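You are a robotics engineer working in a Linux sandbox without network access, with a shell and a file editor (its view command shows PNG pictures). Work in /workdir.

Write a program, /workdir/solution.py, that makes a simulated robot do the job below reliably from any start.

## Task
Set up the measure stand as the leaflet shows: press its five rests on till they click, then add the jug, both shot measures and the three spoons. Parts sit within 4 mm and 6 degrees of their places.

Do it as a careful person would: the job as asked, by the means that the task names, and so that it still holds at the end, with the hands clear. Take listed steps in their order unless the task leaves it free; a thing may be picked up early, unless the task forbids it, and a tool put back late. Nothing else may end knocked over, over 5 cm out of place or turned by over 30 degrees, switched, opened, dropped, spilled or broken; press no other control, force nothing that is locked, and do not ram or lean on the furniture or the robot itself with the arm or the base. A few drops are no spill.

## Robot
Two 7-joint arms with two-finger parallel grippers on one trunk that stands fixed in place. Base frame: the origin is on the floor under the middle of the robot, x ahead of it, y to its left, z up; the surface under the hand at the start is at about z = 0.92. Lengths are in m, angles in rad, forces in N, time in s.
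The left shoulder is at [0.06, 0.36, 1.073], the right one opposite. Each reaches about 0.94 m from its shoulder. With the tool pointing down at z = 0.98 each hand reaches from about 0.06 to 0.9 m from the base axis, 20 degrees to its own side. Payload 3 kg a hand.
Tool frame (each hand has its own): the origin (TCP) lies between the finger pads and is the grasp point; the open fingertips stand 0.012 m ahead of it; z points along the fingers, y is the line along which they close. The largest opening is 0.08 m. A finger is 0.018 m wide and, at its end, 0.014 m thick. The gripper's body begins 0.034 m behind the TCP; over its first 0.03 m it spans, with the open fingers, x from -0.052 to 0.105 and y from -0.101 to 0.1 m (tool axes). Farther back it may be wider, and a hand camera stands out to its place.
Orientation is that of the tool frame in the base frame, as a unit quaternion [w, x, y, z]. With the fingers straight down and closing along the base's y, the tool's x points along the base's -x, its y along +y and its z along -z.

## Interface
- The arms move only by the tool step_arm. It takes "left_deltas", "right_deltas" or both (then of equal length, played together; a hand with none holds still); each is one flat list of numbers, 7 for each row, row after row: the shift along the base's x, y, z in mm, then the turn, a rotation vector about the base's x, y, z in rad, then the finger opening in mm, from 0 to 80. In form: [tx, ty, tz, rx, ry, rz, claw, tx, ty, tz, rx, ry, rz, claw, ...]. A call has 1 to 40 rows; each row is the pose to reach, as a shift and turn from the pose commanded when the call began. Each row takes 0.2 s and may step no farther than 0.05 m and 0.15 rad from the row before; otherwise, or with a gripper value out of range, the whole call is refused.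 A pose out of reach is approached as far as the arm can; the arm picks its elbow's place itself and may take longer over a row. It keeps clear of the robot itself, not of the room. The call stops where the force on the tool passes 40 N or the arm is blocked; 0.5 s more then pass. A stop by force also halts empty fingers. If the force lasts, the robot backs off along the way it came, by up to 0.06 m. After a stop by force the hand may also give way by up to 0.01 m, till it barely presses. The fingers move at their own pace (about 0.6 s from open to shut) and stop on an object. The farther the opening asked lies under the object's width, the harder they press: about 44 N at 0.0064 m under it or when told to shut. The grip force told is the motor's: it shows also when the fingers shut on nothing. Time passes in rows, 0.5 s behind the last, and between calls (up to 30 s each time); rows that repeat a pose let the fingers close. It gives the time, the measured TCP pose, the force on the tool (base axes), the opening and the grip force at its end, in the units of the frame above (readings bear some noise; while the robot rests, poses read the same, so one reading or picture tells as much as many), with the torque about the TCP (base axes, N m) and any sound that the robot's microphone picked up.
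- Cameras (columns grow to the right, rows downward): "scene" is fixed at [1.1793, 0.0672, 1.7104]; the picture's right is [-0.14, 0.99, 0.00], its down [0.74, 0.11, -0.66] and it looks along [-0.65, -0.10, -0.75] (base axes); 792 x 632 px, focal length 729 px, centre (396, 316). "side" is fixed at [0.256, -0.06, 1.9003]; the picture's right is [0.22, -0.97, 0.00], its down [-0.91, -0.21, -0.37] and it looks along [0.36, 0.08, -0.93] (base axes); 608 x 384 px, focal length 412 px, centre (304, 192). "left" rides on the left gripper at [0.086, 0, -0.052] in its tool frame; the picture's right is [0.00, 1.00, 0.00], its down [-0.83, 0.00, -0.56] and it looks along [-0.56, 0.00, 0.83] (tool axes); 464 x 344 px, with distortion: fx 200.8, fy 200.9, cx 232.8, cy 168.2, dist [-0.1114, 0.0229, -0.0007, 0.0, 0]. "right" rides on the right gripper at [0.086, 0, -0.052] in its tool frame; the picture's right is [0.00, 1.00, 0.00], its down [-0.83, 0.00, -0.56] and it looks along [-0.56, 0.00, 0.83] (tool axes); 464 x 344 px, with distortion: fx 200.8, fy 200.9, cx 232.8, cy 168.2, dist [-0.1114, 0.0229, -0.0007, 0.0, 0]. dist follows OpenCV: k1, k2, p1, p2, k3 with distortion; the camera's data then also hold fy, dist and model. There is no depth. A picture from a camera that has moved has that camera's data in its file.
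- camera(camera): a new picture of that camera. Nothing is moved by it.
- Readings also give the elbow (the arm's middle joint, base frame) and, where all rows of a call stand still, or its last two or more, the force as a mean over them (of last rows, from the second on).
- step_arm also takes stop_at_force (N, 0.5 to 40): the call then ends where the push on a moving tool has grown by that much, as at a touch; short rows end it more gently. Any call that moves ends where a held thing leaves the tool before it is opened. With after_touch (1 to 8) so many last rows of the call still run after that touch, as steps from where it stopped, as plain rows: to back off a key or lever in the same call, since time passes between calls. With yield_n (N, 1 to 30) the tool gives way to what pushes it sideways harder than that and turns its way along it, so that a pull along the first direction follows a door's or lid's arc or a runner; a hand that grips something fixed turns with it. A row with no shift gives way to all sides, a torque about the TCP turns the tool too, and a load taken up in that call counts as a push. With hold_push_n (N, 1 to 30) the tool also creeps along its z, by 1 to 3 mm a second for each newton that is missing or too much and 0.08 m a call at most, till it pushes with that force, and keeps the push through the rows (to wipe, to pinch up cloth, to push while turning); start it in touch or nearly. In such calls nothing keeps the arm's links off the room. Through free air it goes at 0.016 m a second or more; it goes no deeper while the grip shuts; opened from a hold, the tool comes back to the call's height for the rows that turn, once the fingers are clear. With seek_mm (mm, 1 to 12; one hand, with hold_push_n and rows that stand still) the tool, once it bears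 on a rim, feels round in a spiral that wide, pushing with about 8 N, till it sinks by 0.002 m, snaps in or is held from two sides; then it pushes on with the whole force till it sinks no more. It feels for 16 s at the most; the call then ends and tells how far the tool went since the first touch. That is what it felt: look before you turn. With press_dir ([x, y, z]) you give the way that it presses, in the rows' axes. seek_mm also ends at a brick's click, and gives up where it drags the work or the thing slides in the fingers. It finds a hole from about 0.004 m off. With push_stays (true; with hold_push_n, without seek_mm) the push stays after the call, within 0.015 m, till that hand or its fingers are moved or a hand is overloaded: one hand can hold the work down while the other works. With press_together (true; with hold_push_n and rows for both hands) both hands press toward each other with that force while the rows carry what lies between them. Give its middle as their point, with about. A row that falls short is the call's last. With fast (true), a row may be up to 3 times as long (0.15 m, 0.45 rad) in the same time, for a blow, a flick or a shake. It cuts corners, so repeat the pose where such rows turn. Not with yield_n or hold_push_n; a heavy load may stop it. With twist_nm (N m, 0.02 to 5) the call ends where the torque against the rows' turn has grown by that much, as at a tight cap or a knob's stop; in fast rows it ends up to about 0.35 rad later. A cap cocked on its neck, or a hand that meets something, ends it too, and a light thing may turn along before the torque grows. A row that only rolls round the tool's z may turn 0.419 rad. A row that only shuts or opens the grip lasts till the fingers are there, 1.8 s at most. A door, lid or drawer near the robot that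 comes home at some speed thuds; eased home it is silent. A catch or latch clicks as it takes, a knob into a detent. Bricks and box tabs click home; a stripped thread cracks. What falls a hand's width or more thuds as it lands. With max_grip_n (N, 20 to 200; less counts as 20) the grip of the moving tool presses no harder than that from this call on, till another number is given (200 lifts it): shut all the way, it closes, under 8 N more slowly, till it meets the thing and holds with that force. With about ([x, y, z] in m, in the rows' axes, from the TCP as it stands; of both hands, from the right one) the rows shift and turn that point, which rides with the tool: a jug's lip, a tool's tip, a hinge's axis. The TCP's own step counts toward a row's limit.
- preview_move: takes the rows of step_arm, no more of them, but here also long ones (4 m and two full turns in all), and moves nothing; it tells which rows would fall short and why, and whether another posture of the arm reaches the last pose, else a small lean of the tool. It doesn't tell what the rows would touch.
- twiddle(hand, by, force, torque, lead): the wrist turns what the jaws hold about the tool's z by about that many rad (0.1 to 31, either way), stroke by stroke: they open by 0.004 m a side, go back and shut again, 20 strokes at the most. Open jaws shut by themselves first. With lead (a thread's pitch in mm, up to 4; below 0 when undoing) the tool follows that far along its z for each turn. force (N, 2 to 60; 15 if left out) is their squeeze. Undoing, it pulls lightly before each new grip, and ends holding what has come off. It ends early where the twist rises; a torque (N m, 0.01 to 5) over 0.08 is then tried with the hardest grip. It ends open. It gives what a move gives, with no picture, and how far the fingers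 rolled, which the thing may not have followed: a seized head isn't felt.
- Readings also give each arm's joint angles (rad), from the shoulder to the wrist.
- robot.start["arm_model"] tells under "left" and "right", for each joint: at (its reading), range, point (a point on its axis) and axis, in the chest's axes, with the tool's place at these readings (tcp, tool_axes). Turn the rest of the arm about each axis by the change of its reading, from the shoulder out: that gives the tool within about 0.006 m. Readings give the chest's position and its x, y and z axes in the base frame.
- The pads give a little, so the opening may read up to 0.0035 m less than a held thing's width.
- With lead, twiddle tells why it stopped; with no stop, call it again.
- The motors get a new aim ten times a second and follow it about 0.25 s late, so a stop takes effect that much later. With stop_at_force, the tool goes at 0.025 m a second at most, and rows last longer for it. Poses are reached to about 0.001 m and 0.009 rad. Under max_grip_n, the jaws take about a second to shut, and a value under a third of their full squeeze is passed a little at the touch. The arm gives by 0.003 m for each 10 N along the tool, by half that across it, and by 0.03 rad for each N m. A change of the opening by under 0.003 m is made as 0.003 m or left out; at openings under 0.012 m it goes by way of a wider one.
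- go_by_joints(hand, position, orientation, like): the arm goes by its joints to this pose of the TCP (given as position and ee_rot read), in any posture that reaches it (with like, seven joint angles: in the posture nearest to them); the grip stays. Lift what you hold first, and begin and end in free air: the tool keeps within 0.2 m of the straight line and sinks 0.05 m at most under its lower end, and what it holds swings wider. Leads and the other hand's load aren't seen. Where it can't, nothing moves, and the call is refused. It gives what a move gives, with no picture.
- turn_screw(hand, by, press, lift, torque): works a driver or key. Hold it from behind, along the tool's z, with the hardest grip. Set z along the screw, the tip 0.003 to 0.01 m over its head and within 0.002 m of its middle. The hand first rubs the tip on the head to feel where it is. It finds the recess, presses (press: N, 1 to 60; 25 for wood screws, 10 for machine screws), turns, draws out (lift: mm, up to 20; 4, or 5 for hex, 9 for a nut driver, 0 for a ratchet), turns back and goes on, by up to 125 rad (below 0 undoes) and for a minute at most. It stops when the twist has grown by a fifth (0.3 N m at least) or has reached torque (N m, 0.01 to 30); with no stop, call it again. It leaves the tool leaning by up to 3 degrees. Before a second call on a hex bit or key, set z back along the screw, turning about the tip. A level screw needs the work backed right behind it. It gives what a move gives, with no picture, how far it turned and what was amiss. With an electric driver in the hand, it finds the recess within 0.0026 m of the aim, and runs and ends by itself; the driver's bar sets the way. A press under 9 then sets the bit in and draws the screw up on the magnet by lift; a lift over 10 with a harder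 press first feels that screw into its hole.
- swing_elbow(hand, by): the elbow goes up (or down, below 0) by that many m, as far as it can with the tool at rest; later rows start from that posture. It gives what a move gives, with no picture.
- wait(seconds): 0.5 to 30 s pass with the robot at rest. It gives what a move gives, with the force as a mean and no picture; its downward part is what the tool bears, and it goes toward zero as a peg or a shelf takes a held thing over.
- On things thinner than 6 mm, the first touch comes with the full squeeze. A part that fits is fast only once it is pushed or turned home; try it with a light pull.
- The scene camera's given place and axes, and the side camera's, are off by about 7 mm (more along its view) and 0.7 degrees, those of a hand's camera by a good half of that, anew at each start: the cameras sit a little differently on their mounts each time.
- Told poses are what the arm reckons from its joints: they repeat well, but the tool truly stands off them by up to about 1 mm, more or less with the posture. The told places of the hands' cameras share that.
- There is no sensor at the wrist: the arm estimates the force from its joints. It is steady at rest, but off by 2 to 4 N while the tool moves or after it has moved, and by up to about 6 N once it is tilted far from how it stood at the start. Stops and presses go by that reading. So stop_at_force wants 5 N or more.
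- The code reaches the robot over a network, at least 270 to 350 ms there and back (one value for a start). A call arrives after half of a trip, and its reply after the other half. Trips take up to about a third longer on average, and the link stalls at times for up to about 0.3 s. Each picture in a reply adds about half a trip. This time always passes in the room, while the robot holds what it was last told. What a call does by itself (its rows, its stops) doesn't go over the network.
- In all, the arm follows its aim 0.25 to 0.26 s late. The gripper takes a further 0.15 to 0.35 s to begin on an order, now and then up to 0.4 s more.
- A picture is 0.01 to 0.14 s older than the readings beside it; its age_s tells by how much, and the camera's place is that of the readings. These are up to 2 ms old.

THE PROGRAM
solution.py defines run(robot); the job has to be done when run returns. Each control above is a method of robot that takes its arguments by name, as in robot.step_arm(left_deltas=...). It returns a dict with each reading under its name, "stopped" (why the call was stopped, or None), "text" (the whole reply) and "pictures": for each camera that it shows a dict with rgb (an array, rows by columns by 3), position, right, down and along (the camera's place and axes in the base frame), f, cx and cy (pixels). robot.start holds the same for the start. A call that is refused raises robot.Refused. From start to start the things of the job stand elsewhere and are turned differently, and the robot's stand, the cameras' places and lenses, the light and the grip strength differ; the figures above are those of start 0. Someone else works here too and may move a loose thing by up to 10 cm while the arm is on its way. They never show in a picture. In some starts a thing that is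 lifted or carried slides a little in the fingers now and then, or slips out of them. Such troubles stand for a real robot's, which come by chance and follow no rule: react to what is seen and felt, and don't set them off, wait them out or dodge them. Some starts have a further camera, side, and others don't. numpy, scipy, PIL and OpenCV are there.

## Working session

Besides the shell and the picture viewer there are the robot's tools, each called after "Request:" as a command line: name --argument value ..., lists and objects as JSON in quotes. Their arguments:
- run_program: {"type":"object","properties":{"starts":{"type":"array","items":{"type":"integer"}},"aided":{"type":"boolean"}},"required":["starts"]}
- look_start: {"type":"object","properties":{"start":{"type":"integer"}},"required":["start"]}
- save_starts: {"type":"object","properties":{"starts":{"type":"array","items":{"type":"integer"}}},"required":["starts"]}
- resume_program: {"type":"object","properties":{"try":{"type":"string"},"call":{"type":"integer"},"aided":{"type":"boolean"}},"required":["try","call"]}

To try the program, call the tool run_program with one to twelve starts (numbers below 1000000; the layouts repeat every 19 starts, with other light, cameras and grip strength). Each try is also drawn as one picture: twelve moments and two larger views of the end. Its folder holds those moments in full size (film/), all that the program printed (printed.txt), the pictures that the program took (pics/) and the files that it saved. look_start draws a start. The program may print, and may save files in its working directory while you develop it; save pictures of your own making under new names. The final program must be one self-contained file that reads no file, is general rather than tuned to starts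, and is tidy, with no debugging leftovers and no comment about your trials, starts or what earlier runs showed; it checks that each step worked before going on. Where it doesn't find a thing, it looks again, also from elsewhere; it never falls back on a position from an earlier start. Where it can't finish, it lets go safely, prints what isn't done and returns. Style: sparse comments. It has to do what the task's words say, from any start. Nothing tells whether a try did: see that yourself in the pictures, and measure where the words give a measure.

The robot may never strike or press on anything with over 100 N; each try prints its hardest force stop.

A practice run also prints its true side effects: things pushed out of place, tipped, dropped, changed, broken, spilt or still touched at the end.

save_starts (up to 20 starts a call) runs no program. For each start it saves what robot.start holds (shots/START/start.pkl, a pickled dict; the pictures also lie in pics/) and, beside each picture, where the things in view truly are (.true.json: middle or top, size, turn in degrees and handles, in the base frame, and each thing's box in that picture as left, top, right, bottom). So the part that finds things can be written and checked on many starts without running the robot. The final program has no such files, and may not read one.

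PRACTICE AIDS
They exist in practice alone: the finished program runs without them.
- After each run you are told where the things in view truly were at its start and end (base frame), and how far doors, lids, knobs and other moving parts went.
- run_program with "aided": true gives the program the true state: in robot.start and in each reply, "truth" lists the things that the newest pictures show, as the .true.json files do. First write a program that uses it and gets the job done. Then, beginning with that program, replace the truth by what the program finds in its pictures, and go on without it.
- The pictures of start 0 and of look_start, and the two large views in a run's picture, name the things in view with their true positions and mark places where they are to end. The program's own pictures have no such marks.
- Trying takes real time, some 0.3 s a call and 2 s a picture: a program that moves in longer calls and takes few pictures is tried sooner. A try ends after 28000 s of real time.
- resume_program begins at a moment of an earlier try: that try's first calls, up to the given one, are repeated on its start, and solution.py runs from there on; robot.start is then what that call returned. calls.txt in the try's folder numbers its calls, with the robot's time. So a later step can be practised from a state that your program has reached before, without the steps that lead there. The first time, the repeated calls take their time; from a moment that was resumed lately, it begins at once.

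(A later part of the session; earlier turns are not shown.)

Request:
run_program --starts '[124,125,126,127,128,129,130,131,132,133]' --aided true

```text
start 124: the program ran to its end; ended at 2703 s after 1304 calls; force stops 0; side effects: none; picture: runs/025_start124/film.png
truly, at the start (base frame, m): walnut measure stand middle [0.636, -0.098, 0.931], turned -90.0 degrees; measuring jug middle [0.611, 0.405, 0.974], turned -141.0 degrees; double shot measure middle [0.464, -0.018, 0.958], turned -105.0 degrees; single shot measure middle [0.735, 0.159, 0.933], turned 86.0 degrees; measuring tablespoon middle [0.642, 0.184, 0.925], turned -57.0 degrees; measuring teaspoon middle [0.502, 0.143, 0.923], turned -80.0 degrees; bar spoon middle [0.534, -0.157, 0.932], turned -92.0 degrees; brass fork rest middle [0.476, -0.081, 0.936], turned -136.0 degrees; brass fork rest middle [0.462, -0.135, 0.947], turned -90.0 degrees; large spoon cup middle [0.462, -0.19, 0.937], turned -90.0 degrees; small spoon cup middle [0.462, -0.273, 0.939], turned -76.0 degrees; notched handle rest middle [0.489, -0.367, 0.935], turned 0.0 degrees; narrow parts board middle [0.462, -0.225, 0.926], turned -90.0 degrees; vodka bottle cap middle [0.862, 0.175, 1.196], turned -82.0 degrees; cocktail strainer middle [0.644, -0.388, 0.927], turned -82.0 degrees; ice tongs middle [0.508, -0.515, 0.931], turned -87.0 degrees
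truly, at the end (base frame, m): walnut measure stand middle [0.638, -0.096, 0.931], turned -91.0 degrees; measuring jug middle [0.611, 0.405, 0.974], turned -141.0 degrees; double shot measure middle [0.36, 0.146, 0.958], turned -105.0 degrees; single shot measure middle [0.735, 0.159, 0.933], turned 86.0 degrees; measuring tablespoon middle [0.666, -0.196, 0.959], turned -88.0 degrees; measuring teaspoon middle [0.502, 0.143, 0.923], turned -80.0 degrees; bar spoon middle [0.534, -0.157, 0.932], turned -92.0 degrees; brass fork rest middle [0.587, -0.005, 0.953], turned -91.0 degrees; brass fork rest middle [0.585, -0.155, 0.953], turned -90.0 degrees; large spoon cup middle [0.674, -0.231, 0.943], turned -153.0 degrees; small spoon cup middle [0.627, -0.231, 0.945], turned -140.0 degrees; notched handle rest middle [0.651, -0.171, 0.951], turned -90.0 degrees; narrow parts board middle [0.462, -0.225, 0.926], turned -90.0 degrees; ice tongs middle [0.508, -0.515, 0.931], turned -87.0 degrees; cocktail strainer middle [0.644, -0.388, 0.927], turned -82.0 degrees; lemon half middle [0.535, 0.677, 0.932], turned 50.0 degrees
truly, parts that move: syrup pump slides from 0 (shut) to 20 (open) mm: -0 at the start, -0 to -0 on the way, -0 at the end
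The fork rest: it slipped out of the fingers
The small cup: it slipped out of the fingers
The tablespoon: it slipped out of the fingers
The tablespoon: there is no room to take hold of it
The tablespoon: it is not where it was
_from(arm, tour[1:])
             ~~~~~~~~~~~~~~~^^^^^^^^^^^^^^^
  File "solution.py", line 1616, in views_from
    self.travel(arm, space.above(pose), space)
    ~~~~~~~~~~~^^^^^^^^^^^^^^^^^^^^^^^^^^^^^^^
  File "solution.py", line 1591, in travel
    stopped = arm.move(*way[1:], way[-1], goal)["stopped"]
              ~~~~~~~~^^^^^^^^^^^^^^^^^^^^^^^^^
  File "solution.py", line 699, in move
    return self.send(self.path(waypoints, speed), **options)
           ~~~~~~~~~^^^^^^^^^^^^^^^^^^^^^^^^^^^^^^^^^^^^^^^^
  File "solution.py", line 690, in send
    reply = self.rig.call("step_arm", **rows, **options)
  File "solution.py", line 2204, in g
    if after: after(self,r,c,*a,**k)
              ~~~~~^^^^^^^^^^^^^^^^^
  File "solution.py", line 2211, in _call
    if r['time']>_CAP: raise RuntimeError('time cap')
                       ^^^^^^^^^^^^^^^^^^^^^^^^^^^^^^
RuntimeError: time cap

start 125: the program ran to its end; ended at 1914 s after 1126 calls; force stops 1, the hardest at 40 N; side effects: none; picture: runs/025_start125/film.png
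truly, at the start (base frame, m): walnut measure stand middle [0.736, -0.098, 0.931], turned -90.0 degrees; measuring jug middle [0.76, 0.426, 0.974], turned -18.0 degrees; double shot measure middle [0.566, 0.004, 0.958], turned -101.0 degrees; single shot measure middle [0.835, 0.251, 0.933], turned 31.0 degrees; measuring tablespoon middle [0.759, 0.129, 0.925], turned -74.0 degrees; measuring teaspoon middle [0.676, 0.176, 0.923], turned -95.0 degrees; bar spoon middle [0.635, -0.095, 0.932], turned -95.0 degrees; brass fork rest middle [0.53, -0.302, 0.928], turned 135.0 degrees; brass fork rest middle [0.529, -0.126, 0.928], turned -170.0 degrees; large spoon cup middle [0.566, -0.192, 0.937], turned -90.0 degrees; small spoon cup middle [0.566, -0.252, 0.939], turned -90.0 degrees; notched handle rest middle [0.567, -0.332, 0.945], turned 0.0 degrees; narrow parts board middle [0.566, -0.227, 0.926], turned -90.0 degrees; ice tongs middle [0.608, -0.515, 0.931], turned -87.0 degrees; cocktail strainer middle [0.744, -0.389, 0.927], turned -82.0 degrees; apple liqueur bottle cap middle [0.956, 0.295, 1.161], turned -94.0 degrees
truly, at the end (base frame, m): walnut measure stand middle [0.742, -0.096, 0.931], turned -90.0 degrees; measuring jug middle [0.759, 0.032, 0.988], turned -90.0 degrees; double shot measure middle [0.781, -0.072, 0.972], turned 161.0 degrees; single shot measure middle [0.733, -0.108, 0.947], turned 13.0 degrees; measuring tablespoon middle [0.778, -0.196, 0.954], turned -91.0 degrees; measuring teaspoon middle [0.732, -0.196, 0.957], turned -91.0 degrees; bar spoon middle [0.69, -0.098, 0.963], turned -90.0 degrees; brass fork rest middle [0.691, -0.006, 0.953], turned -90.0 degrees; brass fork rest middle [0.69, -0.156, 0.953], turned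 90.0 degrees; large spoon cup middle [0.778, -0.232, 0.943], turned -163.0 degrees; small spoon cup middle [0.731, -0.231, 0.945], turned 173.0 degrees; notched handle rest middle [0.755, -0.172, 0.951], turned -90.0 degrees; ice tongs middle [0.608, -0.515, 0.931], turned -87.0 degrees; side plate middle [0.665, 0.66, 0.93], turned -90.0 degrees
truly, parts that move: syrup pump slides from 0 (shut) to 20 (open) mm: -0 at the start, -0 to -0 on the way, -0 at the end
The fork rest: it slipped out of the fingers
The fork rest: it slipped out of the fingers
The handle rest: it slipped out of the fingers
The small cup: it slipped out of the fingers
The teaspoon: it slipped out of the fingers
The teaspoon: the fingers missed it
The teaspoon: the fingers missed it
The teaspoon: it slid in the fingers
The bar spoon: it slipped out of the fingers
The stand is set up.

start 126: the program ran to its end; ended at 1331 s after 782 calls; force stops 0; side effects: none; picture: runs/025_start126/film.png
truly, at the start (base frame, m): walnut measure stand middle [0.686, -0.048, 0.931], turned -90.0 degrees; measuring jug middle [0.668, 0.35, 0.974], turned 113.0 degrees; double shot measure middle [0.516, 0.024, 0.958], turned -93.0 degrees; single shot measure middle [0.712, 0.208, 0.933], turned -167.0 degrees; measuring tablespoon middle [0.647, 0.178, 0.925], turned -87.0 degrees; measuring teaspoon middle [0.516, 0.162, 0.923], turned -47.0 degrees; bar spoon middle [0.584, -0.076, 0.932], turned -89.0 degrees; brass fork rest middle [0.509, -0.041, 0.947], turned -92.0 degrees; brass fork rest middle [0.535, -0.311, 0.928], turned -11.0 degrees; large spoon cup middle [0.505, -0.141, 0.937], turned -92.0 degrees; small spoon cup middle [0.503, -0.201, 0.939],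 turned -92.0 degrees; notched handle rest middle [0.501, -0.281, 0.945], turned -2.0 degrees; ice tongs middle [0.558, -0.465, 0.931], turned -87.0 degrees; cocktail strainer middle [0.694, -0.338, 0.927], turned -82.0 degrees; apple liqueur bottle cap middle [0.906, 0.345, 1.161], turned -94.0 degrees; narrow parts board middle [0.504, -0.176, 0.926], turned -92.0 degrees
truly, at the end (base frame, m): walnut measure stand middle [0.686, -0.046, 0.931], turned -90.0 degrees; measuring jug middle [0.703, 0.08, 0.988], turned -90.0 degrees; double shot measure middle [0.726, -0.021, 0.972], turned -173.0 degrees; single shot measure middle [0.678, -0.059, 0.947], turned -151.0 degrees; measuring tablespoon middle [0.723, -0.144, 0.954], turned -89.0 degrees; measuring teaspoon middle [0.675, -0.146, 0.957], turned -90.0 degrees; bar spoon middle [0.633, -0.047, 0.963], turned -90.0 degrees; brass fork rest middle [0.634, 0.044, 0.953], turned -91.0 degrees; brass fork rest middle [0.633, -0.106, 0.953], turned -89.0 degrees; large spoon cup middle [0.722, -0.181, 0.943], turned -159.0 degrees; small spoon cup middle [0.675, -0.181, 0.945], turned -178.0 degrees; notched handle rest middle [0.699, -0.121, 0.951], turned -90.0 degrees; ice tongs middle [0.558, -0.465, 0.931], turned -87.0 degrees; mixing glass middle [0.635, -0.68, 0.985], turned -90.0 degrees; lemon half middle [0.615, 0.676, 0.932], turned -90.0 degrees; lemon half middle [0.585, 0.727, 0.932], turned 50.0 degrees
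truly, parts that move: syrup pump slides from 0 (shut) to 20 (open) mm: -0 at the start, -0 to -0 on the way, -0 at the end
The handle rest: it slipped out of the fingers
The small cup: it slipped out of the fingers
The tablespoon: it slipped out of the fingers
The teaspoon: it slipped out of the fingers
The single measure: it slipped out of the fingers
The double measure: it slipped out of the fingers
The stand is set up.

start 127: the program ran to its end; ended at 1518 s after 879 calls; force stops 0; side effects: none; picture: runs/025_start127/film.png
truly, at the start (base frame, m): walnut measure stand middle [0.686, -0.048, 0.931], turned -90.0 degrees; measuring jug middle [0.537, 0.364, 0.974], turned -33.0 degrees; double shot measure middle [0.511, 0.058, 0.958], turned -72.0 degrees; single shot measure middle [0.742, 0.274, 0.933], turned 56.0 degrees; measuring tablespoon middle [0.623, 0.179, 0.925], turned -81.0 degrees; measuring teaspoon middle [0.5, 0.187, 0.923], turned -73.0 degrees; bar spoon middle [0.596, -0.062, 0.932], turned -92.0 degrees; brass fork rest middle [0.52, -0.003, 0.928], turned -32.0 degrees; brass fork rest middle [0.524, -0.091, 0.936], turned 46.0 degrees; large spoon cup middle [0.506, -0.144, 0.937], turned -91.0 degrees; small spoon cup middle [0.506, -0.204, 0.939], turned -91.0 degrees; notched handle rest middle [0.505, -0.284, 0.945], turned -1.0 degrees; narrow parts board middle [0.506, -0.179, 0.926], turned -91.0 degrees; cocktail strainer middle [0.694, -0.338, 0.927], turned -82.0 degrees; ice tongs middle [0.558, -0.465, 0.931], turned -87.0 degrees; shaker lid middle [0.885, -0.365, 1.07], turned -90.0 degrees
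truly, at the end (base frame, m): walnut measure stand middle [0.687, -0.047, 0.931], turned -90.0 degrees; measuring jug middle [0.703, 0.081, 0.988], turned -90.0 degrees; double shot measure middle [0.727, -0.023, 0.972], turned 99.0 degrees; single shot measure middle [0.679, -0.058, 0.947], turned 61.0 degrees; measuring tablespoon middle [0.725, -0.146, 0.954], turned -88.0 degrees; measuring teaspoon middle [0.677, -0.147, 0.957], turned -89.0 degrees; bar spoon middle [0.635, -0.048, 0.963], turned -90.0 degrees; brass fork rest middle [0.635, 0.042, 0.953], turned 90.0 degrees; brass fork rest middle [0.635, -0.108, 0.953], turned -90.0 degrees; large spoon cup middle [0.724, -0.182, 0.943], turned -154.0 degrees; small spoon cup middle [0.677, -0.183, 0.945], turned -128.0 degrees; notched handle rest middle [0.7, -0.122, 0.951], turned -90.0 degrees; ice tongs middle [0.558, -0.465, 0.931], turned -87.0 degrees; mixing glass middle [0.635, -0.68, 0.985], turned -90.0 degrees; side plate middle [0.615, 0.71, 0.93], turned -90.0 degrees
The fork rest: it slipped out of the fingers
The small cup: it slipped out of the fingers
The large cup: it slipped out of the fingers
The bar spoon: it slid in the fingers
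The bar spoon: it slipped out of the fingers
The double measure: it slid in the fingers
The stand is set up.

start 128: the program ran to its end; ended at 1747 s after 1045 calls; force stops 0; side effects: none; picture: runs/025_start128/film.png
truly, at the start (base frame, m): walnut measure stand middle [0.636, 0.052, 0.931], turned -90.0 degrees; measuring jug middle [0.525, 0.553, 0.974], turned 35.0 degrees; double shot measure middle [0.468, 0.149, 0.958], turned -77.0 degrees; single shot measure middle [0.772, 0.313, 0.933], turned -88.0 degrees; measuring tablespoon middle [0.663, 0.333, 0.925], turned -50.0 degrees; measuring teaspoon middle [0.521, 0.319, 0.923], turned -114.0 degrees; bar spoon middle [0.54, 0.039, 0.932], turned -95.0 degrees; brass fork rest middle [0.51, 0.098, 0.928], turned -151.0 degrees; brass fork rest middle [0.403, 0.139, 0.928], turned 0.0 degrees; large spoon cup middle [0.496, -0.141, 0.935], turned -19.0 degrees; small spoon cup middle [0.43, -0.145, 0.936], turned 99.0 degrees; notched handle rest middle [0.459, -0.245, 0.931], turned -88.0 degrees; vodka bottle cap middle [0.862, 0.325, 1.196], turned -82.0 degrees; apple liqueur bottle cap middle [0.856, 0.445, 1.161], turned -94.0 degrees; narrow parts board middle [0.462, -0.075, 0.926], turned -90.0 degrees; vodka bottle middle [0.862, 0.325, 1.061], turned -82.0 degrees
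truly, at the end (base frame, m): walnut measure stand middle [0.636, 0.052, 0.931], turned -90.0 degrees; measuring jug middle [0.653, 0.18, 0.988], turned -90.0 degrees; double shot measure middle [0.676, 0.078, 0.972], turned 157.0 degrees; single shot measure middle [0.629, 0.04, 0.947], turned -102.0 degrees; measuring tablespoon middle [0.675, -0.048, 0.954], turned -89.0 degrees; measuring teaspoon middle [0.627, -0.048, 0.957], turned -90.0 degrees; bar spoon middle [0.585, 0.052, 0.963], turned -90.0 degrees; brass fork rest middle [0.584, -0.008, 0.953], turned -90.0 degrees; brass fork rest middle [0.584, 0.142, 0.953], turned 90.0 degrees; large spoon cup middle [0.673, -0.083, 0.943], turned -31.0 degrees; small spoon cup middle [0.626, -0.083, 0.945], turned 95.0 degrees; notched handle rest middle [0.65, -0.023, 0.951], turned -90.0 degrees; mixing glass middle [0.585, -0.58, 0.985], turned -90.0 degrees; ice tongs middle [0.508, -0.365, 0.931], turned -87.0 degrees; lemon half middle [0.565, 0.776, 0.932], turned -90.0 degrees; lemon half middle [0.535, 0.827, 0.932], turned 50.0 degrees
The fork rest: it slipped out of the fingers
The single measure: there is no room to take hold of it
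The single measure: it slipped out of the fingers
The double measure: it slipped out of the fingers
The double measure: it slipped out of the fingers
The stand is set up.

start 129: the program ran to its end; ended at 1470 s after 885 calls; force stops 0; side effects: none; picture: runs/025_start129/film.png
truly, at the start (base frame, m): walnut measure stand middle [0.686, -0.098, 0.931], turned -90.0 degrees; measuring jug middle [0.752, 0.29, 0.974], turned 3.0 degrees; double shot measure middle [0.505, 0.017, 0.958], turned -119.0 degrees; single shot measure middle [0.708, 0.17, 0.933], turned -127.0 degrees; measuring tablespoon middle [0.645, 0.137, 0.925], turned -91.0 degrees; measuring teaspoon middle [0.582, 0.165, 0.923], turned -85.0 degrees; bar spoon middle [0.593, -0.123, 0.932], turned -93.0 degrees; brass fork rest middle [0.512, -0.09, 0.947], turned -90.0 degrees; brass fork rest middle [0.512, -0.135, 0.947], turned -90.0 degrees; large spoon cup middle [0.498, -0.328, 0.937], turned -79.0 degrees; small spoon cup middle [0.512, -0.25, 0.939], turned -90.0 degrees; notched handle rest middle [0.481, -0.383, 0.933], turned -151.0 degrees; vodka bottle cap middle [0.912, 0.175, 1.196], turned -82.0 degrees; narrow parts board middle [0.512, -0.225, 0.926], turned -90.0 degrees; cocktail strainer middle [0.694, -0.388, 0.927], turned -82.0 degrees; ice tongs middle [0.558, -0.515, 0.931], turned -87.0 degrees
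truly, at the end (base frame, m): walnut measure stand middle [0.686, -0.097, 0.931], turned -90.0 degrees; measuring jug middle [0.702, 0.029, 0.988], turned -90.0 degrees; double shot measure middle [0.726, -0.072, 0.972], turned 113.0 degrees; single shot measure middle [0.679, -0.111, 0.947], turned -180.0 degrees; measuring tablespoon middle [0.724, -0.196, 0.954], turned -89.0 degrees; measuring teaspoon middle [0.676, -0.197, 0.957], turned -92.0 degrees; bar spoon middle [0.633, -0.098, 0.963], turned -90.0 degrees; brass fork rest middle [0.634, -0.007, 0.953], turned -90.0 degrees; brass fork rest middle [0.634, -0.157, 0.953], turned -90.0 degrees; large spoon cup middle [0.723, -0.233, 0.943], turned -101.0 degrees; small spoon cup middle [0.676, -0.232, 0.945], turned -138.0 degrees; notched handle rest middle [0.699, -0.173, 0.951], turned 89.0 degrees; ice tongs middle [0.558, -0.515, 0.931], turned -87.0 degrees; mixing glass middle [0.635, -0.73, 0.985], turned -90.0 degrees
The fork rest: it slipped out of the fingers
The handle rest: it slipped out of the fingers
The small cup: it slipped out of the fingers
The large cup: it slipped out of the fingers
The teaspoon: it slipped out of the fingers
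The teaspoon: the fingers met something on the way down
The teaspoon: the fingers met something on the way down
The teaspoon: the fingers met something on the way down
The bar spoon: it slipped out of the fingers
The double measure: it slipped out of the fingers
The stand is set up.

start 130: the program ran to its end; ended at 1882 s after 1025 calls; force stops 0; side effects: none; picture: runs/025_start130/film.png
truly, at the start (base frame, m): walnut measure stand middle [0.686, 0.002, 0.931], turned -90.0 degrees; measuring jug middle [0.669, 0.468, 0.974], turned 34.0 degrees; double shot measure middle [0.507, 0.091, 0.958], turned -93.0 degrees; single shot measure middle [0.75, 0.332, 0.933], turned -162.0 degrees; measuring tablespoon middle [0.67, 0.28, 0.925], turned -69.0 degrees; measuring teaspoon middle [0.567, 0.213, 0.923], turned -69.0 degrees; bar spoon middle [0.579, -0.002, 0.932], turned -88.0 degrees; brass fork rest middle [0.512, 0.01, 0.947], turned -90.0 degrees; brass fork rest middle [0.512, -0.035, 0.947], turned -90.0 degrees; large spoon cup middle [0.512, -0.09, 0.937], turned -90.0 degrees; small spoon cup middle [0.512, -0.15, 0.939], turned -90.0 degrees; notched handle rest middle [0.479, -0.215, 0.934], turned 180.0 degrees; narrow parts board middle [0.512, -0.125, 0.926], turned -90.0 degrees; vodka bottle cap middle [0.912, 0.275, 1.196], turned -82.0 degrees; apple liqueur bottle cap middle [0.906, 0.395, 1.161], turned -94.0 degrees; cocktail strainer middle [0.694, -0.288, 0.927], turned -82.0 degrees
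truly, at the end (base frame, m): walnut measure stand middle [0.687, 0.002, 0.931], turned -90.0 degrees; measuring jug middle [0.702, 0.131, 0.988], turned -89.0 degrees; double shot measure middle [0.727, 0.027, 0.972], turned -1.0 degrees; single shot measure middle [0.678, -0.011, 0.947], turned 171.0 degrees; measuring tablespoon middle [0.726, -0.098, 0.954], turned -88.0 degrees; measuring teaspoon middle [0.678, -0.098, 0.957], turned -89.0 degrees; bar spoon middle [0.635, 0.0, 0.963], turned -90.0 degrees; brass fork rest middle [0.634, 0.092, 0.953], turned -90.0 degrees; brass fork rest middle [0.635, -0.058, 0.953], turned -90.0 degrees; large spoon cup middle [0.724, -0.133, 0.943], turned 164.0 degrees; small spoon cup middle [0.677, -0.133, 0.945], turned -142.0 degrees; notched handle rest middle [0.7, -0.073, 0.951], turned -90.0 degrees; ice tongs middle [0.558, -0.415, 0.931], turned -87.0 degrees; mixing glass middle [0.635, -0.63, 0.985], turned -90.0 degrees; lemon half middle [0.615, 0.726, 0.932], turned -90.0 degrees; lemon half middle [0.585, 0.777, 0.932], turned 50.0 degrees
truly, parts that move: syrup pump slides from 0 (shut) to 20 (open) mm: -0 at the start, -0 to -0 on the way, -0 at the end
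The fork rest: it slipped out of the fingers
The handle rest: it slipped out of the fingers
The large cup: it slipped out of the fingers
The tablespoon: it slipped out of the fingers
The teaspoon: it slipped out of the fingers
The teaspoon: the fingers missed it
The single measure: the fingers met something on the way down
The single measure: it slipped out of the fingers
The stand is set up.

start 131: the program ran to its end; ended at 1788 s after 1021 calls; force stops 0; side effects: none; picture: runs/025_start131/film.png
truly, at the start (base frame, m): walnut measure stand middle [0.636, -0.098, 0.931], turned -90.0 degrees; measuring jug middle [0.478, 0.358, 0.974], turned 47.0 degrees; double shot measure middle [0.457, 0.001, 0.958], turned -93.0 degrees; single shot measure middle [0.67, 0.211, 0.933], turned -176.0 degrees; measuring tablespoon middle [0.603, 0.141, 0.925], turned -85.0 degrees; measuring teaspoon middle [0.447, 0.131, 0.923], turned -68.0 degrees; bar spoon middle [0.54, -0.111, 0.932], turned -95.0 degrees; brass fork rest middle [0.479, -0.058, 0.928], turned 61.0 degrees; brass fork rest middle [0.44, -0.118, 0.936], turned -122.0 degrees; large spoon cup middle [0.46, -0.193, 0.937], turned -90.0 degrees; small spoon cup middle [0.459, -0.253, 0.939], turned -90.0 degrees; notched handle rest middle [0.483, -0.322, 0.935], turned 55.0 degrees; shaker lid middle [0.835, -0.415, 1.07], turned -90.0 degrees; cocktail strainer middle [0.644, -0.389, 0.927], turned -82.0 degrees; cocktail shaker middle [0.835, -0.415, 0.988], turned -90.0 degrees; ice tongs middle [0.508, -0.515, 0.931], turned -87.0 degrees
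truly, at the end (base frame, m): walnut measure stand middle [0.636, -0.098, 0.931], turned -89.0 degrees; measuring jug middle [0.651, 0.03, 0.988], turned -90.0 degrees; double shot measure middle [0.676, -0.072, 0.972], turned -9.0 degrees; single shot measure middle [0.629, -0.11, 0.947], turned -154.0 degrees; measuring tablespoon middle [0.673, -0.198, 0.954], turned -91.0 degrees; measuring teaspoon middle [0.628, -0.198, 0.957], turned -89.0 degrees; bar spoon middle [0.584, -0.099, 0.963], turned -89.0 degrees; brass fork rest middle [0.585, -0.159, 0.953], turned -89.0 degrees; brass fork rest middle [0.584, -0.009, 0.953], turned 90.0 degrees; large spoon cup middle [0.675, -0.233, 0.943], turned -160.0 degrees; small spoon cup middle [0.628, -0.233, 0.945], turned 138.0 degrees; notched handle rest middle [0.651, -0.173, 0.951], turned -89.0 degrees; ice tongs middle [0.508, -0.515, 0.931], turned -87.0 degrees; lemon half middle [0.535, 0.677, 0.932], turned 50.0 degrees; lemon half middle [0.565, 0.625, 0.932], turned -90.0 degrees; side plate middle [0.565, 0.66, 0.93], turned -90.0 degrees
The fork rest: it slipped out of the fingers
The handle rest: it slipped out of the fingers
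The small cup: it slipped out of the fingers
The small cup: it slid in the fingers
The large cup: it slipped out of the fingers
The tablespoon: it slipped out of the fingers
The teaspoon: it slipped out of the fingers
The bar spoon: it slipped out of the fingers
The bar spoon: it slipped out of the fingers
The stand is set up.

start 132: the program ran to its end; ended at 1226 s after 745 calls; force stops 0; side effects: none; picture: runs/025_start132/film.png
truly, at the start (base frame, m): walnut measure stand middle [0.686, 0.052, 0.931], turned -90.0 degrees; measuring jug middle [0.649, 0.513, 0.974], turned 177.0 degrees; double shot measure middle [0.507, 0.17, 0.958], turned -80.0 degrees; single shot measure middle [0.764, 0.358, 0.933], turned 118.0 degrees; measuring tablespoon middle [0.634, 0.297, 0.925], turned -95.0 degrees; measuring teaspoon middle [0.552, 0.323, 0.923], turned -101.0 degrees; bar spoon middle [0.594, 0.028, 0.932], turned -91.0 degrees; brass fork rest middle [0.516, 0.085, 0.947], turned -92.0 degrees; brass fork rest middle [0.514, 0.04, 0.947], turned -92.0 degrees; large spoon cup middle [0.512, -0.015, 0.937], turned -92.0 degrees; small spoon cup middle [0.509, -0.074, 0.939], turned -92.0 degrees; notched handle rest middle [0.484, -0.135, 0.935], turned -178.0 degrees; narrow parts board middle [0.51, -0.05, 0.926], turned -92.0 degrees; cocktail strainer middle [0.694, -0.239, 0.927], turned -82.0 degrees; shaker lid middle [0.885, -0.265, 1.07], turned -90.0 degrees; ice tongs middle [0.558, -0.365, 0.931], turned -87.0 degrees
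truly, at the end (base frame, m): walnut measure stand middle [0.685, 0.049, 0.931], turned -90.0 degrees; measuring jug middle [0.703, 0.178, 0.988], turned -90.0 degrees; double shot measure middle [0.726, 0.074, 0.972], turned -4.0 degrees; single shot measure middle [0.677, 0.036, 0.947], turned 129.0 degrees; measuring tablespoon middle [0.724, -0.052, 0.954], turned -89.0 degrees; measuring teaspoon middle [0.676, -0.05, 0.957], turned -91.0 degrees; bar spoon middle [0.634, 0.047, 0.963], turned -90.0 degrees; brass fork rest middle [0.633, -0.011, 0.953], turned -89.0 degrees; brass fork rest middle [0.633, 0.139, 0.953], turned -90.0 degrees; large spoon cup middle [0.722, -0.086, 0.943], turned 94.0 degrees; small spoon cup middle [0.675, -0.086, 0.945], turned -165.0 degrees; notched handle rest middle [0.699, -0.026, 0.951], turned -90.0 degrees; mixing glass middle [0.635, -0.58, 0.985], turned -90.0 degrees; ice tongs middle [0.558, -0.365, 0.931], turned -87.0 degrees
truly, parts that move: syrup pump slides from 0 (shut) to 20 (open) mm: -0 at the start, -0 to -0 on the way, -0 at the end
The fork rest: it slipped out of the fingers
The large cup: it slipped out of the fingers
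The double measure: it slipped out of the fingers
The stand is set up.

start 133: the program ran to its end; ended at 1299 s after 772 calls; force stops 0; side effects: none; picture: runs/025_start133/film.png
truly, at the start (base frame, m): walnut measure stand middle [0.736, -0.148, 0.931], turned -90.0 degrees; measuring jug middle [0.59, 0.294, 0.974], turned 142.0 degrees; double shot measure middle [0.568, -0.073, 0.958], turned -113.0 degrees; single shot measure middle [0.815, 0.148, 0.933], turned 16.0 degrees; measuring tablespoon middle [0.7, 0.096, 0.925], turned -81.0 degrees; measuring teaspoon middle [0.592, 0.126, 0.923], turned -103.0 degrees; bar spoon middle [0.624, -0.171, 0.932], turned -90.0 degrees; brass fork rest middle [0.566, -0.15, 0.947], turned -93.0 degrees; brass fork rest middle [0.564, -0.195, 0.947], turned -93.0 degrees; large spoon cup middle [0.561, -0.25, 0.937], turned -93.0 degrees; small spoon cup middle [0.558, -0.31, 0.939], turned -93.0 degrees; notched handle rest middle [0.584, -0.377, 0.935], turned -3.0 degrees; narrow parts board middle [0.56, -0.285, 0.926], turned -93.0 degrees; vodka bottle cap middle [0.962, 0.125, 1.196], turned -82.0 degrees; apple liqueur bottle cap middle [0.956, 0.245, 1.161], turned -94.0 degrees; ice tongs middle [0.608, -0.565, 0.931], turned -87.0 degrees
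truly, at the end (base frame, m): walnut measure stand middle [0.736, -0.147, 0.931], turned -90.0 degrees; measuring jug middle [0.753, -0.018, 0.988], turned -91.0 degrees; double shot measure middle [0.776, -0.121, 0.972], turned 180.0 degrees; single shot measure middle [0.728, -0.159, 0.947], turned 47.0 degrees; measuring tablespoon middle [0.773, -0.245, 0.954], turned -88.0 degrees; measuring teaspoon middle [0.725, -0.247, 0.957], turned -90.0 degrees; bar spoon middle [0.683, -0.148, 0.963], turned -90.0 degrees; brass fork rest middle [0.684, -0.057, 0.953], turned -90.0 degrees; brass fork rest middle [0.684, -0.207, 0.953], turned -90.0 degrees; large spoon cup middle [0.773, -0.282, 0.943], turned -151.0 degrees; small spoon cup middle [0.726, -0.282, 0.945], turned -102.0 degrees; notched handle rest middle [0.749, -0.222, 0.951], turned -90.0 degrees; ice tongs middle [0.608, -0.565, 0.931], turned -87.0 degrees; lemon half middle [0.635, 0.627, 0.932], turned 50.0 degrees; lemon half middle [0.665, 0.576, 0.932], turned -90.0 degrees; side plate middle [0.665, 0.61, 0.93], turned -90.0 degrees
truly, parts that move: syrup pump slides from 0 (shut) to 20 (open) mm: -0 at the start, -0 to -0 on the way, -0 at the end
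The fork rest: it slipped out of the fingers
The small cup: it slipped out of the fingers
The large cup: it slipped out of the fingers
The bar spoon: it slipped out of the fingers
The single measure: it slipped out of the fingers
The double measure: it slipped out of the fingers
The stand is set up.
```

```bash
cd /workdir && cat build.sh && ls runs | tail -15
```

```text
#!/bin/bash
cd /workdir; cat src/[a-z]_*.py > solution.py; cp solution.py dev/sol.py
024_start119
024_start120
024_start121
024_start122
024_start123
025_start124
025_start125
025_start126
025_start127
025_start128
025_start129
025_start130
025_start131
025_start132
025_start133
```

```bash
cd /workdir && wc -l src/*.py && tail -c 6000 runs/025_start124/log.txt
```

```text
   119 src/a_geom.py
   145 src/b_shapes.py
   212 src/c_vision.py
   123 src/d_find.py
   165 src/e_arm.py
   115 src/f_space.py
   428 src/g_parts.py
   238 src/h_plan.py
   305 src/i_bench.py
   316 src/j_job.py
  2166 total
204 examine? tablespoon #356 0.49 (-98.2 64.3 15.4 y-7.5 t70.2) err[-112, 200, -23] ty-88.0 tt33 h1
2229   tumbled tablespoon #359 0 0.48 (-176.3 -29.7 17.1 y129.2 t64.6) err[-205, 51, 8] ty-88.0 tt33 1s
2229   SENSE tablespoon #359 0.48 t65 -> 0.48 t65
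2229 examine? tablespoon #359 0.48 (-176.3 -29.7 17.1 y129.2 t64.6) err[-205, 51, 8] ty-88.0 tt33 h1
2229 search #359 board (-176.9 -130.3 -1.2 y0.5 t0.0) ta? te ba si do ju
2250   tumbled tablespoon #362 0.05 0.40 (-126.4 216.6 18.5 y22.2 t96.2) err[-165, 350, -31] ty-88.0 tt33 6s
2265   tumbled tablespoon #365 0 0.42 (-129.8 223.9 23.4 y37.6 t108.6) err[-155, 351, -41] ty-88.0 tt33 1s
2265   SENSE tablespoon #365 0.42 t109 -> 0.42 t109
2265 examine? tablespoon #365 0.42 (-129.8 223.9 23.4 y37.6 t108.6) err[-155, 351, -41] ty-88.0 tt33 h1
2295   tumbled tablespoon #368 0 0.38 (-131.8 213.8 27.6 y122.5 t174.1) err[-164, 348, -25] ty-88.0 tt33 1s
2295   SENSE tablespoon #368 0.41 t69 -> 0.41 t69
2295 LOSE tablespoon 0.41
2295 examine tablespoon r #368 0.41 None  
2295 MISSING tablespoon ['tablespoon']
2337   tumbled tablespoon #375 0 0.27 (66.3 257.0 29.8 y-167.5 t113.1) err[47, 323, -21] ty-88.0 tt33 1s
2337   SENSE tablespoon #375 0.33 t76 -> 0.36 t104
2337 examine? tablespoon #375 0.36 (94.7 249.9 21.0 y176.8 t104.1) err[59, 315, -22] ty-88.0 tt33 h0
2349   tumbled tablespoon #378 0 0.33 (-141.6 214.2 23.9 y-67.3 t147.7) err[-162, 346, -35] ty-88.0 tt33 1s
2349   SENSE tablespoon #378 0.40 t178 -> 0.40 t178
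2349 examine? tablespoon #378 0.52 (-126.4 202.8 21.1 y-166.0 t179.4) err[-158, 338, -29] ty-88.0 tt33 h1
2371   stand #381 True 0.76 (-1.6 -0.1 -1.1 y-0.1 t0.1)
2371   tumbled tablespoon #381 0 0.19 (-18.4 -7.4 29.2 y73.0 t154.0) err[-20, 117, -7] ty-88.0 tt33 1s
2371   SENSE tablespoon #381 0.25 t177 -> 0.25 t177
2371 examine? tablespoon #381 0.37 (-9.0 -5.8 35.5 y108.6 t178.9) err[-6, 109, -16] ty-88.0 tt33 h1
2371 search #381 board (-175.1 -130.5 0.0 y0.6 t0.1) ta? te ba si do ju
2391   tumbled tablespoon #384 0.05 0.60 (-57.7 156.5 33.2 y-148.6 t119.5) err[-108, 233, 7] ty-88.0 tt33 7s
2408   stand #387 True 0.76 (2.0 -0.0 1.2 y0.4 t0.1)
2408   tumbled tablespoon #387 0 0.48 (-91.7 141.6 5.6 y-178.8 t64.0) err[-107, 207, -29] ty-88.0 tt33 1s
2408   SENSE tablespoon #387 0.55 t70 -> 0.55 t70
2408 examine? tablespoon #387 0.55 (-91.2 145.9 9.6 y-174.6 t70.3) err[-106, 211, -29] ty-88.0 tt33 h2
2421   stand #390 True 0.74 (-0.4 0.2 0.0 y-0.2 t0.1)
2421   tumbled tablespoon #390 0 0.47 (-60.0 149.2 43.2 y-137.9 t111.4) err[-106, 226, 23] ty-88.0 tt33 1s
2421   SENSE tablespoon #390 0.58 t66 -> 0.58 t66
2421 examine tablespoon l #390 0.58 (-91.0 146.7 5.9 y-178.3 t65.8) err[-107, 213, -29] ty-88.0 tt33 
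2443 examine double measure l #393 0.76 (-175.0 76.5 0.1 y-2.3 t0.3) err[1, 0, 0] ty-105.0 tt0 
2443 MOVE double measure l c0.1 (-174.7 76.7 62.4 y-78.3 t0.3) -> (-280.0 240.1 62.3 y-78.3 t0.1) w37/50 r0
2484     . l {'stop_at_force': 6} (-280.5 239.7 61.9 y-78.2 t0.2) F [0.2, -1.2, 0.5] the force on the tool changed by as much as was asked; the commanded p  
2488 MOVE tablespoon l c7.1 (-72.1 114.0 29.4 y-89.2 t13.6) -> (-318.9 96.4 35.9 y-97.7 t19.8) w1/24 r44
2495   hover #396 GONE 0.20 err[-107, 213, -29] ty-88.0 tt33
!!!! The tablespoon: it is not where it was
2505   stand #399 True 0.73 (0.1 -0.0 0.1 y-0.0 t0.1)
2505   tumbled tablespoon #399 0 0.42 (-89.5 145.3 -0.8 y-163.4 t61.6) err[-101, 212, -44] ty-88.0 tt33 1s
2505   SENSE tablespoon #399 0.57 t66 -> 0.57 t66
2505 LOSE tablespoon 0.57
2505 examine tablespoon l #399 0.50 None  
2505 MISSING tablespoon ['tablespoon']
2548   stand #406 True 0.69 (-1.0 0.2 -1.4 y0.2 t0.2)
2548   tumbled tablespoon #406 0 0.43 (-97.6 -175.2 8.1 y-6.0 t103.9) err[-128, -38, -37] ty-88.0 tt33 1s
2548   SENSE tablespoon #406 0.43 t104 -> 0.43 t104
2548 examine? tablespoon #406 0.43 (-97.6 -175.2 8.1 y-6.0 t103.9) err[-128, -38, -37] ty-88.0 tt33 h0
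2568   tumbled tablespoon #409 0 0.39 (-120.7 217.5 4.1 y0.8 t94.3) err[-165, 350, -31] ty-88.0 tt33 2s
2568   SENSE tablespoon #409 0.39 t94 -> 0.39 t94
2568 examine? tablespoon #409 0.39 (-120.7 217.5 4.1 y0.8 t94.3) err[-165, 350, -31] ty-88.0 tt33 h0
2590   stand #412 True 0.83 (-0.9 -0.1 0.1 y-0.4 t0.2)
2590   tumbled tablespoon #412 0 0.23 (-9.1 -7.2 30.8 y-102.9 t176.0) err[-6, 108, -19] ty-88.0 tt33 1s
2590   SENSE tablespoon #412 0.23 t176 -> 0.23 t176
2590 examine? tablespoon #412 0.35 (-9.7 -6.0 35.5 y116.3 t178.7) err[-6, 109, -15] ty-88.0 tt33 h0
2590 search #412 board (-175.1 -130.5 -0.2 y0.5 t0.1) ta? te ba si do ju
2612   tumbled tablespoon #415 0.05 0.64 (-22.4 191.0 30.5 y-63.0 t120.2) err[-74, 306, 12] ty-88.0 tt33 7s
2626   ELBOW left [-0.033, 0.6528, 1.1841]
2627 UNWIND left [ 1.1 -1.4 -0.7  2.2 -0.9  2.1  0.4]
2631   -> [-0.6 -0.7  0.   2.3  0.   1.5 -0.6]
2642   tumbled tablespoon #418 0 0.57 (-47.4 212.2 -7.2 y-3.0 t68.0) err[-63, 348, -45] ty-88.0 tt33 1s
2642   SENSE tablespoon #418 0.57 t68 -> 0.57 t68
2642 examine? tablespoon #418 0.57 (-47.4 212.2 -7.2 y-3.0 t68.0) err[-63, 348, -45] ty-88.0 tt33 h1
!!!! _from(arm, tour[1:])
             ~~~~~~~~~~~~~~~^^^^^^^^^^^^^^^
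  File "solution.py", line 1616, in views_from
    self.travel(arm, space.above(pose), space)
    ~~~~~~~~~~~^^^^^^^^^^^^^^^^^^^^^^^^^^^^^^^
  File "solution.py", line 1591, in travel
    stopped = arm.move(*way[1:], way[-1], goal)["stopped"]
              ~~~~~~~~^^^^^^^^^^^^^^^^^^^^^^^^^
  File "solution.py", line 699, in move
    return self.send(self.path(waypoints, speed), **options)
           ~~~~~~~~~^^^^^^^^^^^^^^^^^^^^^^^^^^^^^^^^^^^^^^^^
  File "solution.py", line 690, in send
    reply = self.rig.call("step_arm", **rows, **options)
  File "solution.py", line 2204, in g
    if after: after(self,r,c,*a,**k)
              ~~~~~^^^^^^^^^^^^^^^^^
  File "solution.py", line 2211, in _call
    if r['time']>_CAP: raise RuntimeError('time cap')
                       ^^^^^^^^^^^^^^^^^^^^^^^^^^^^^^
RuntimeError: time cap

2703 end real 2801 cpu 462 pics 434
```

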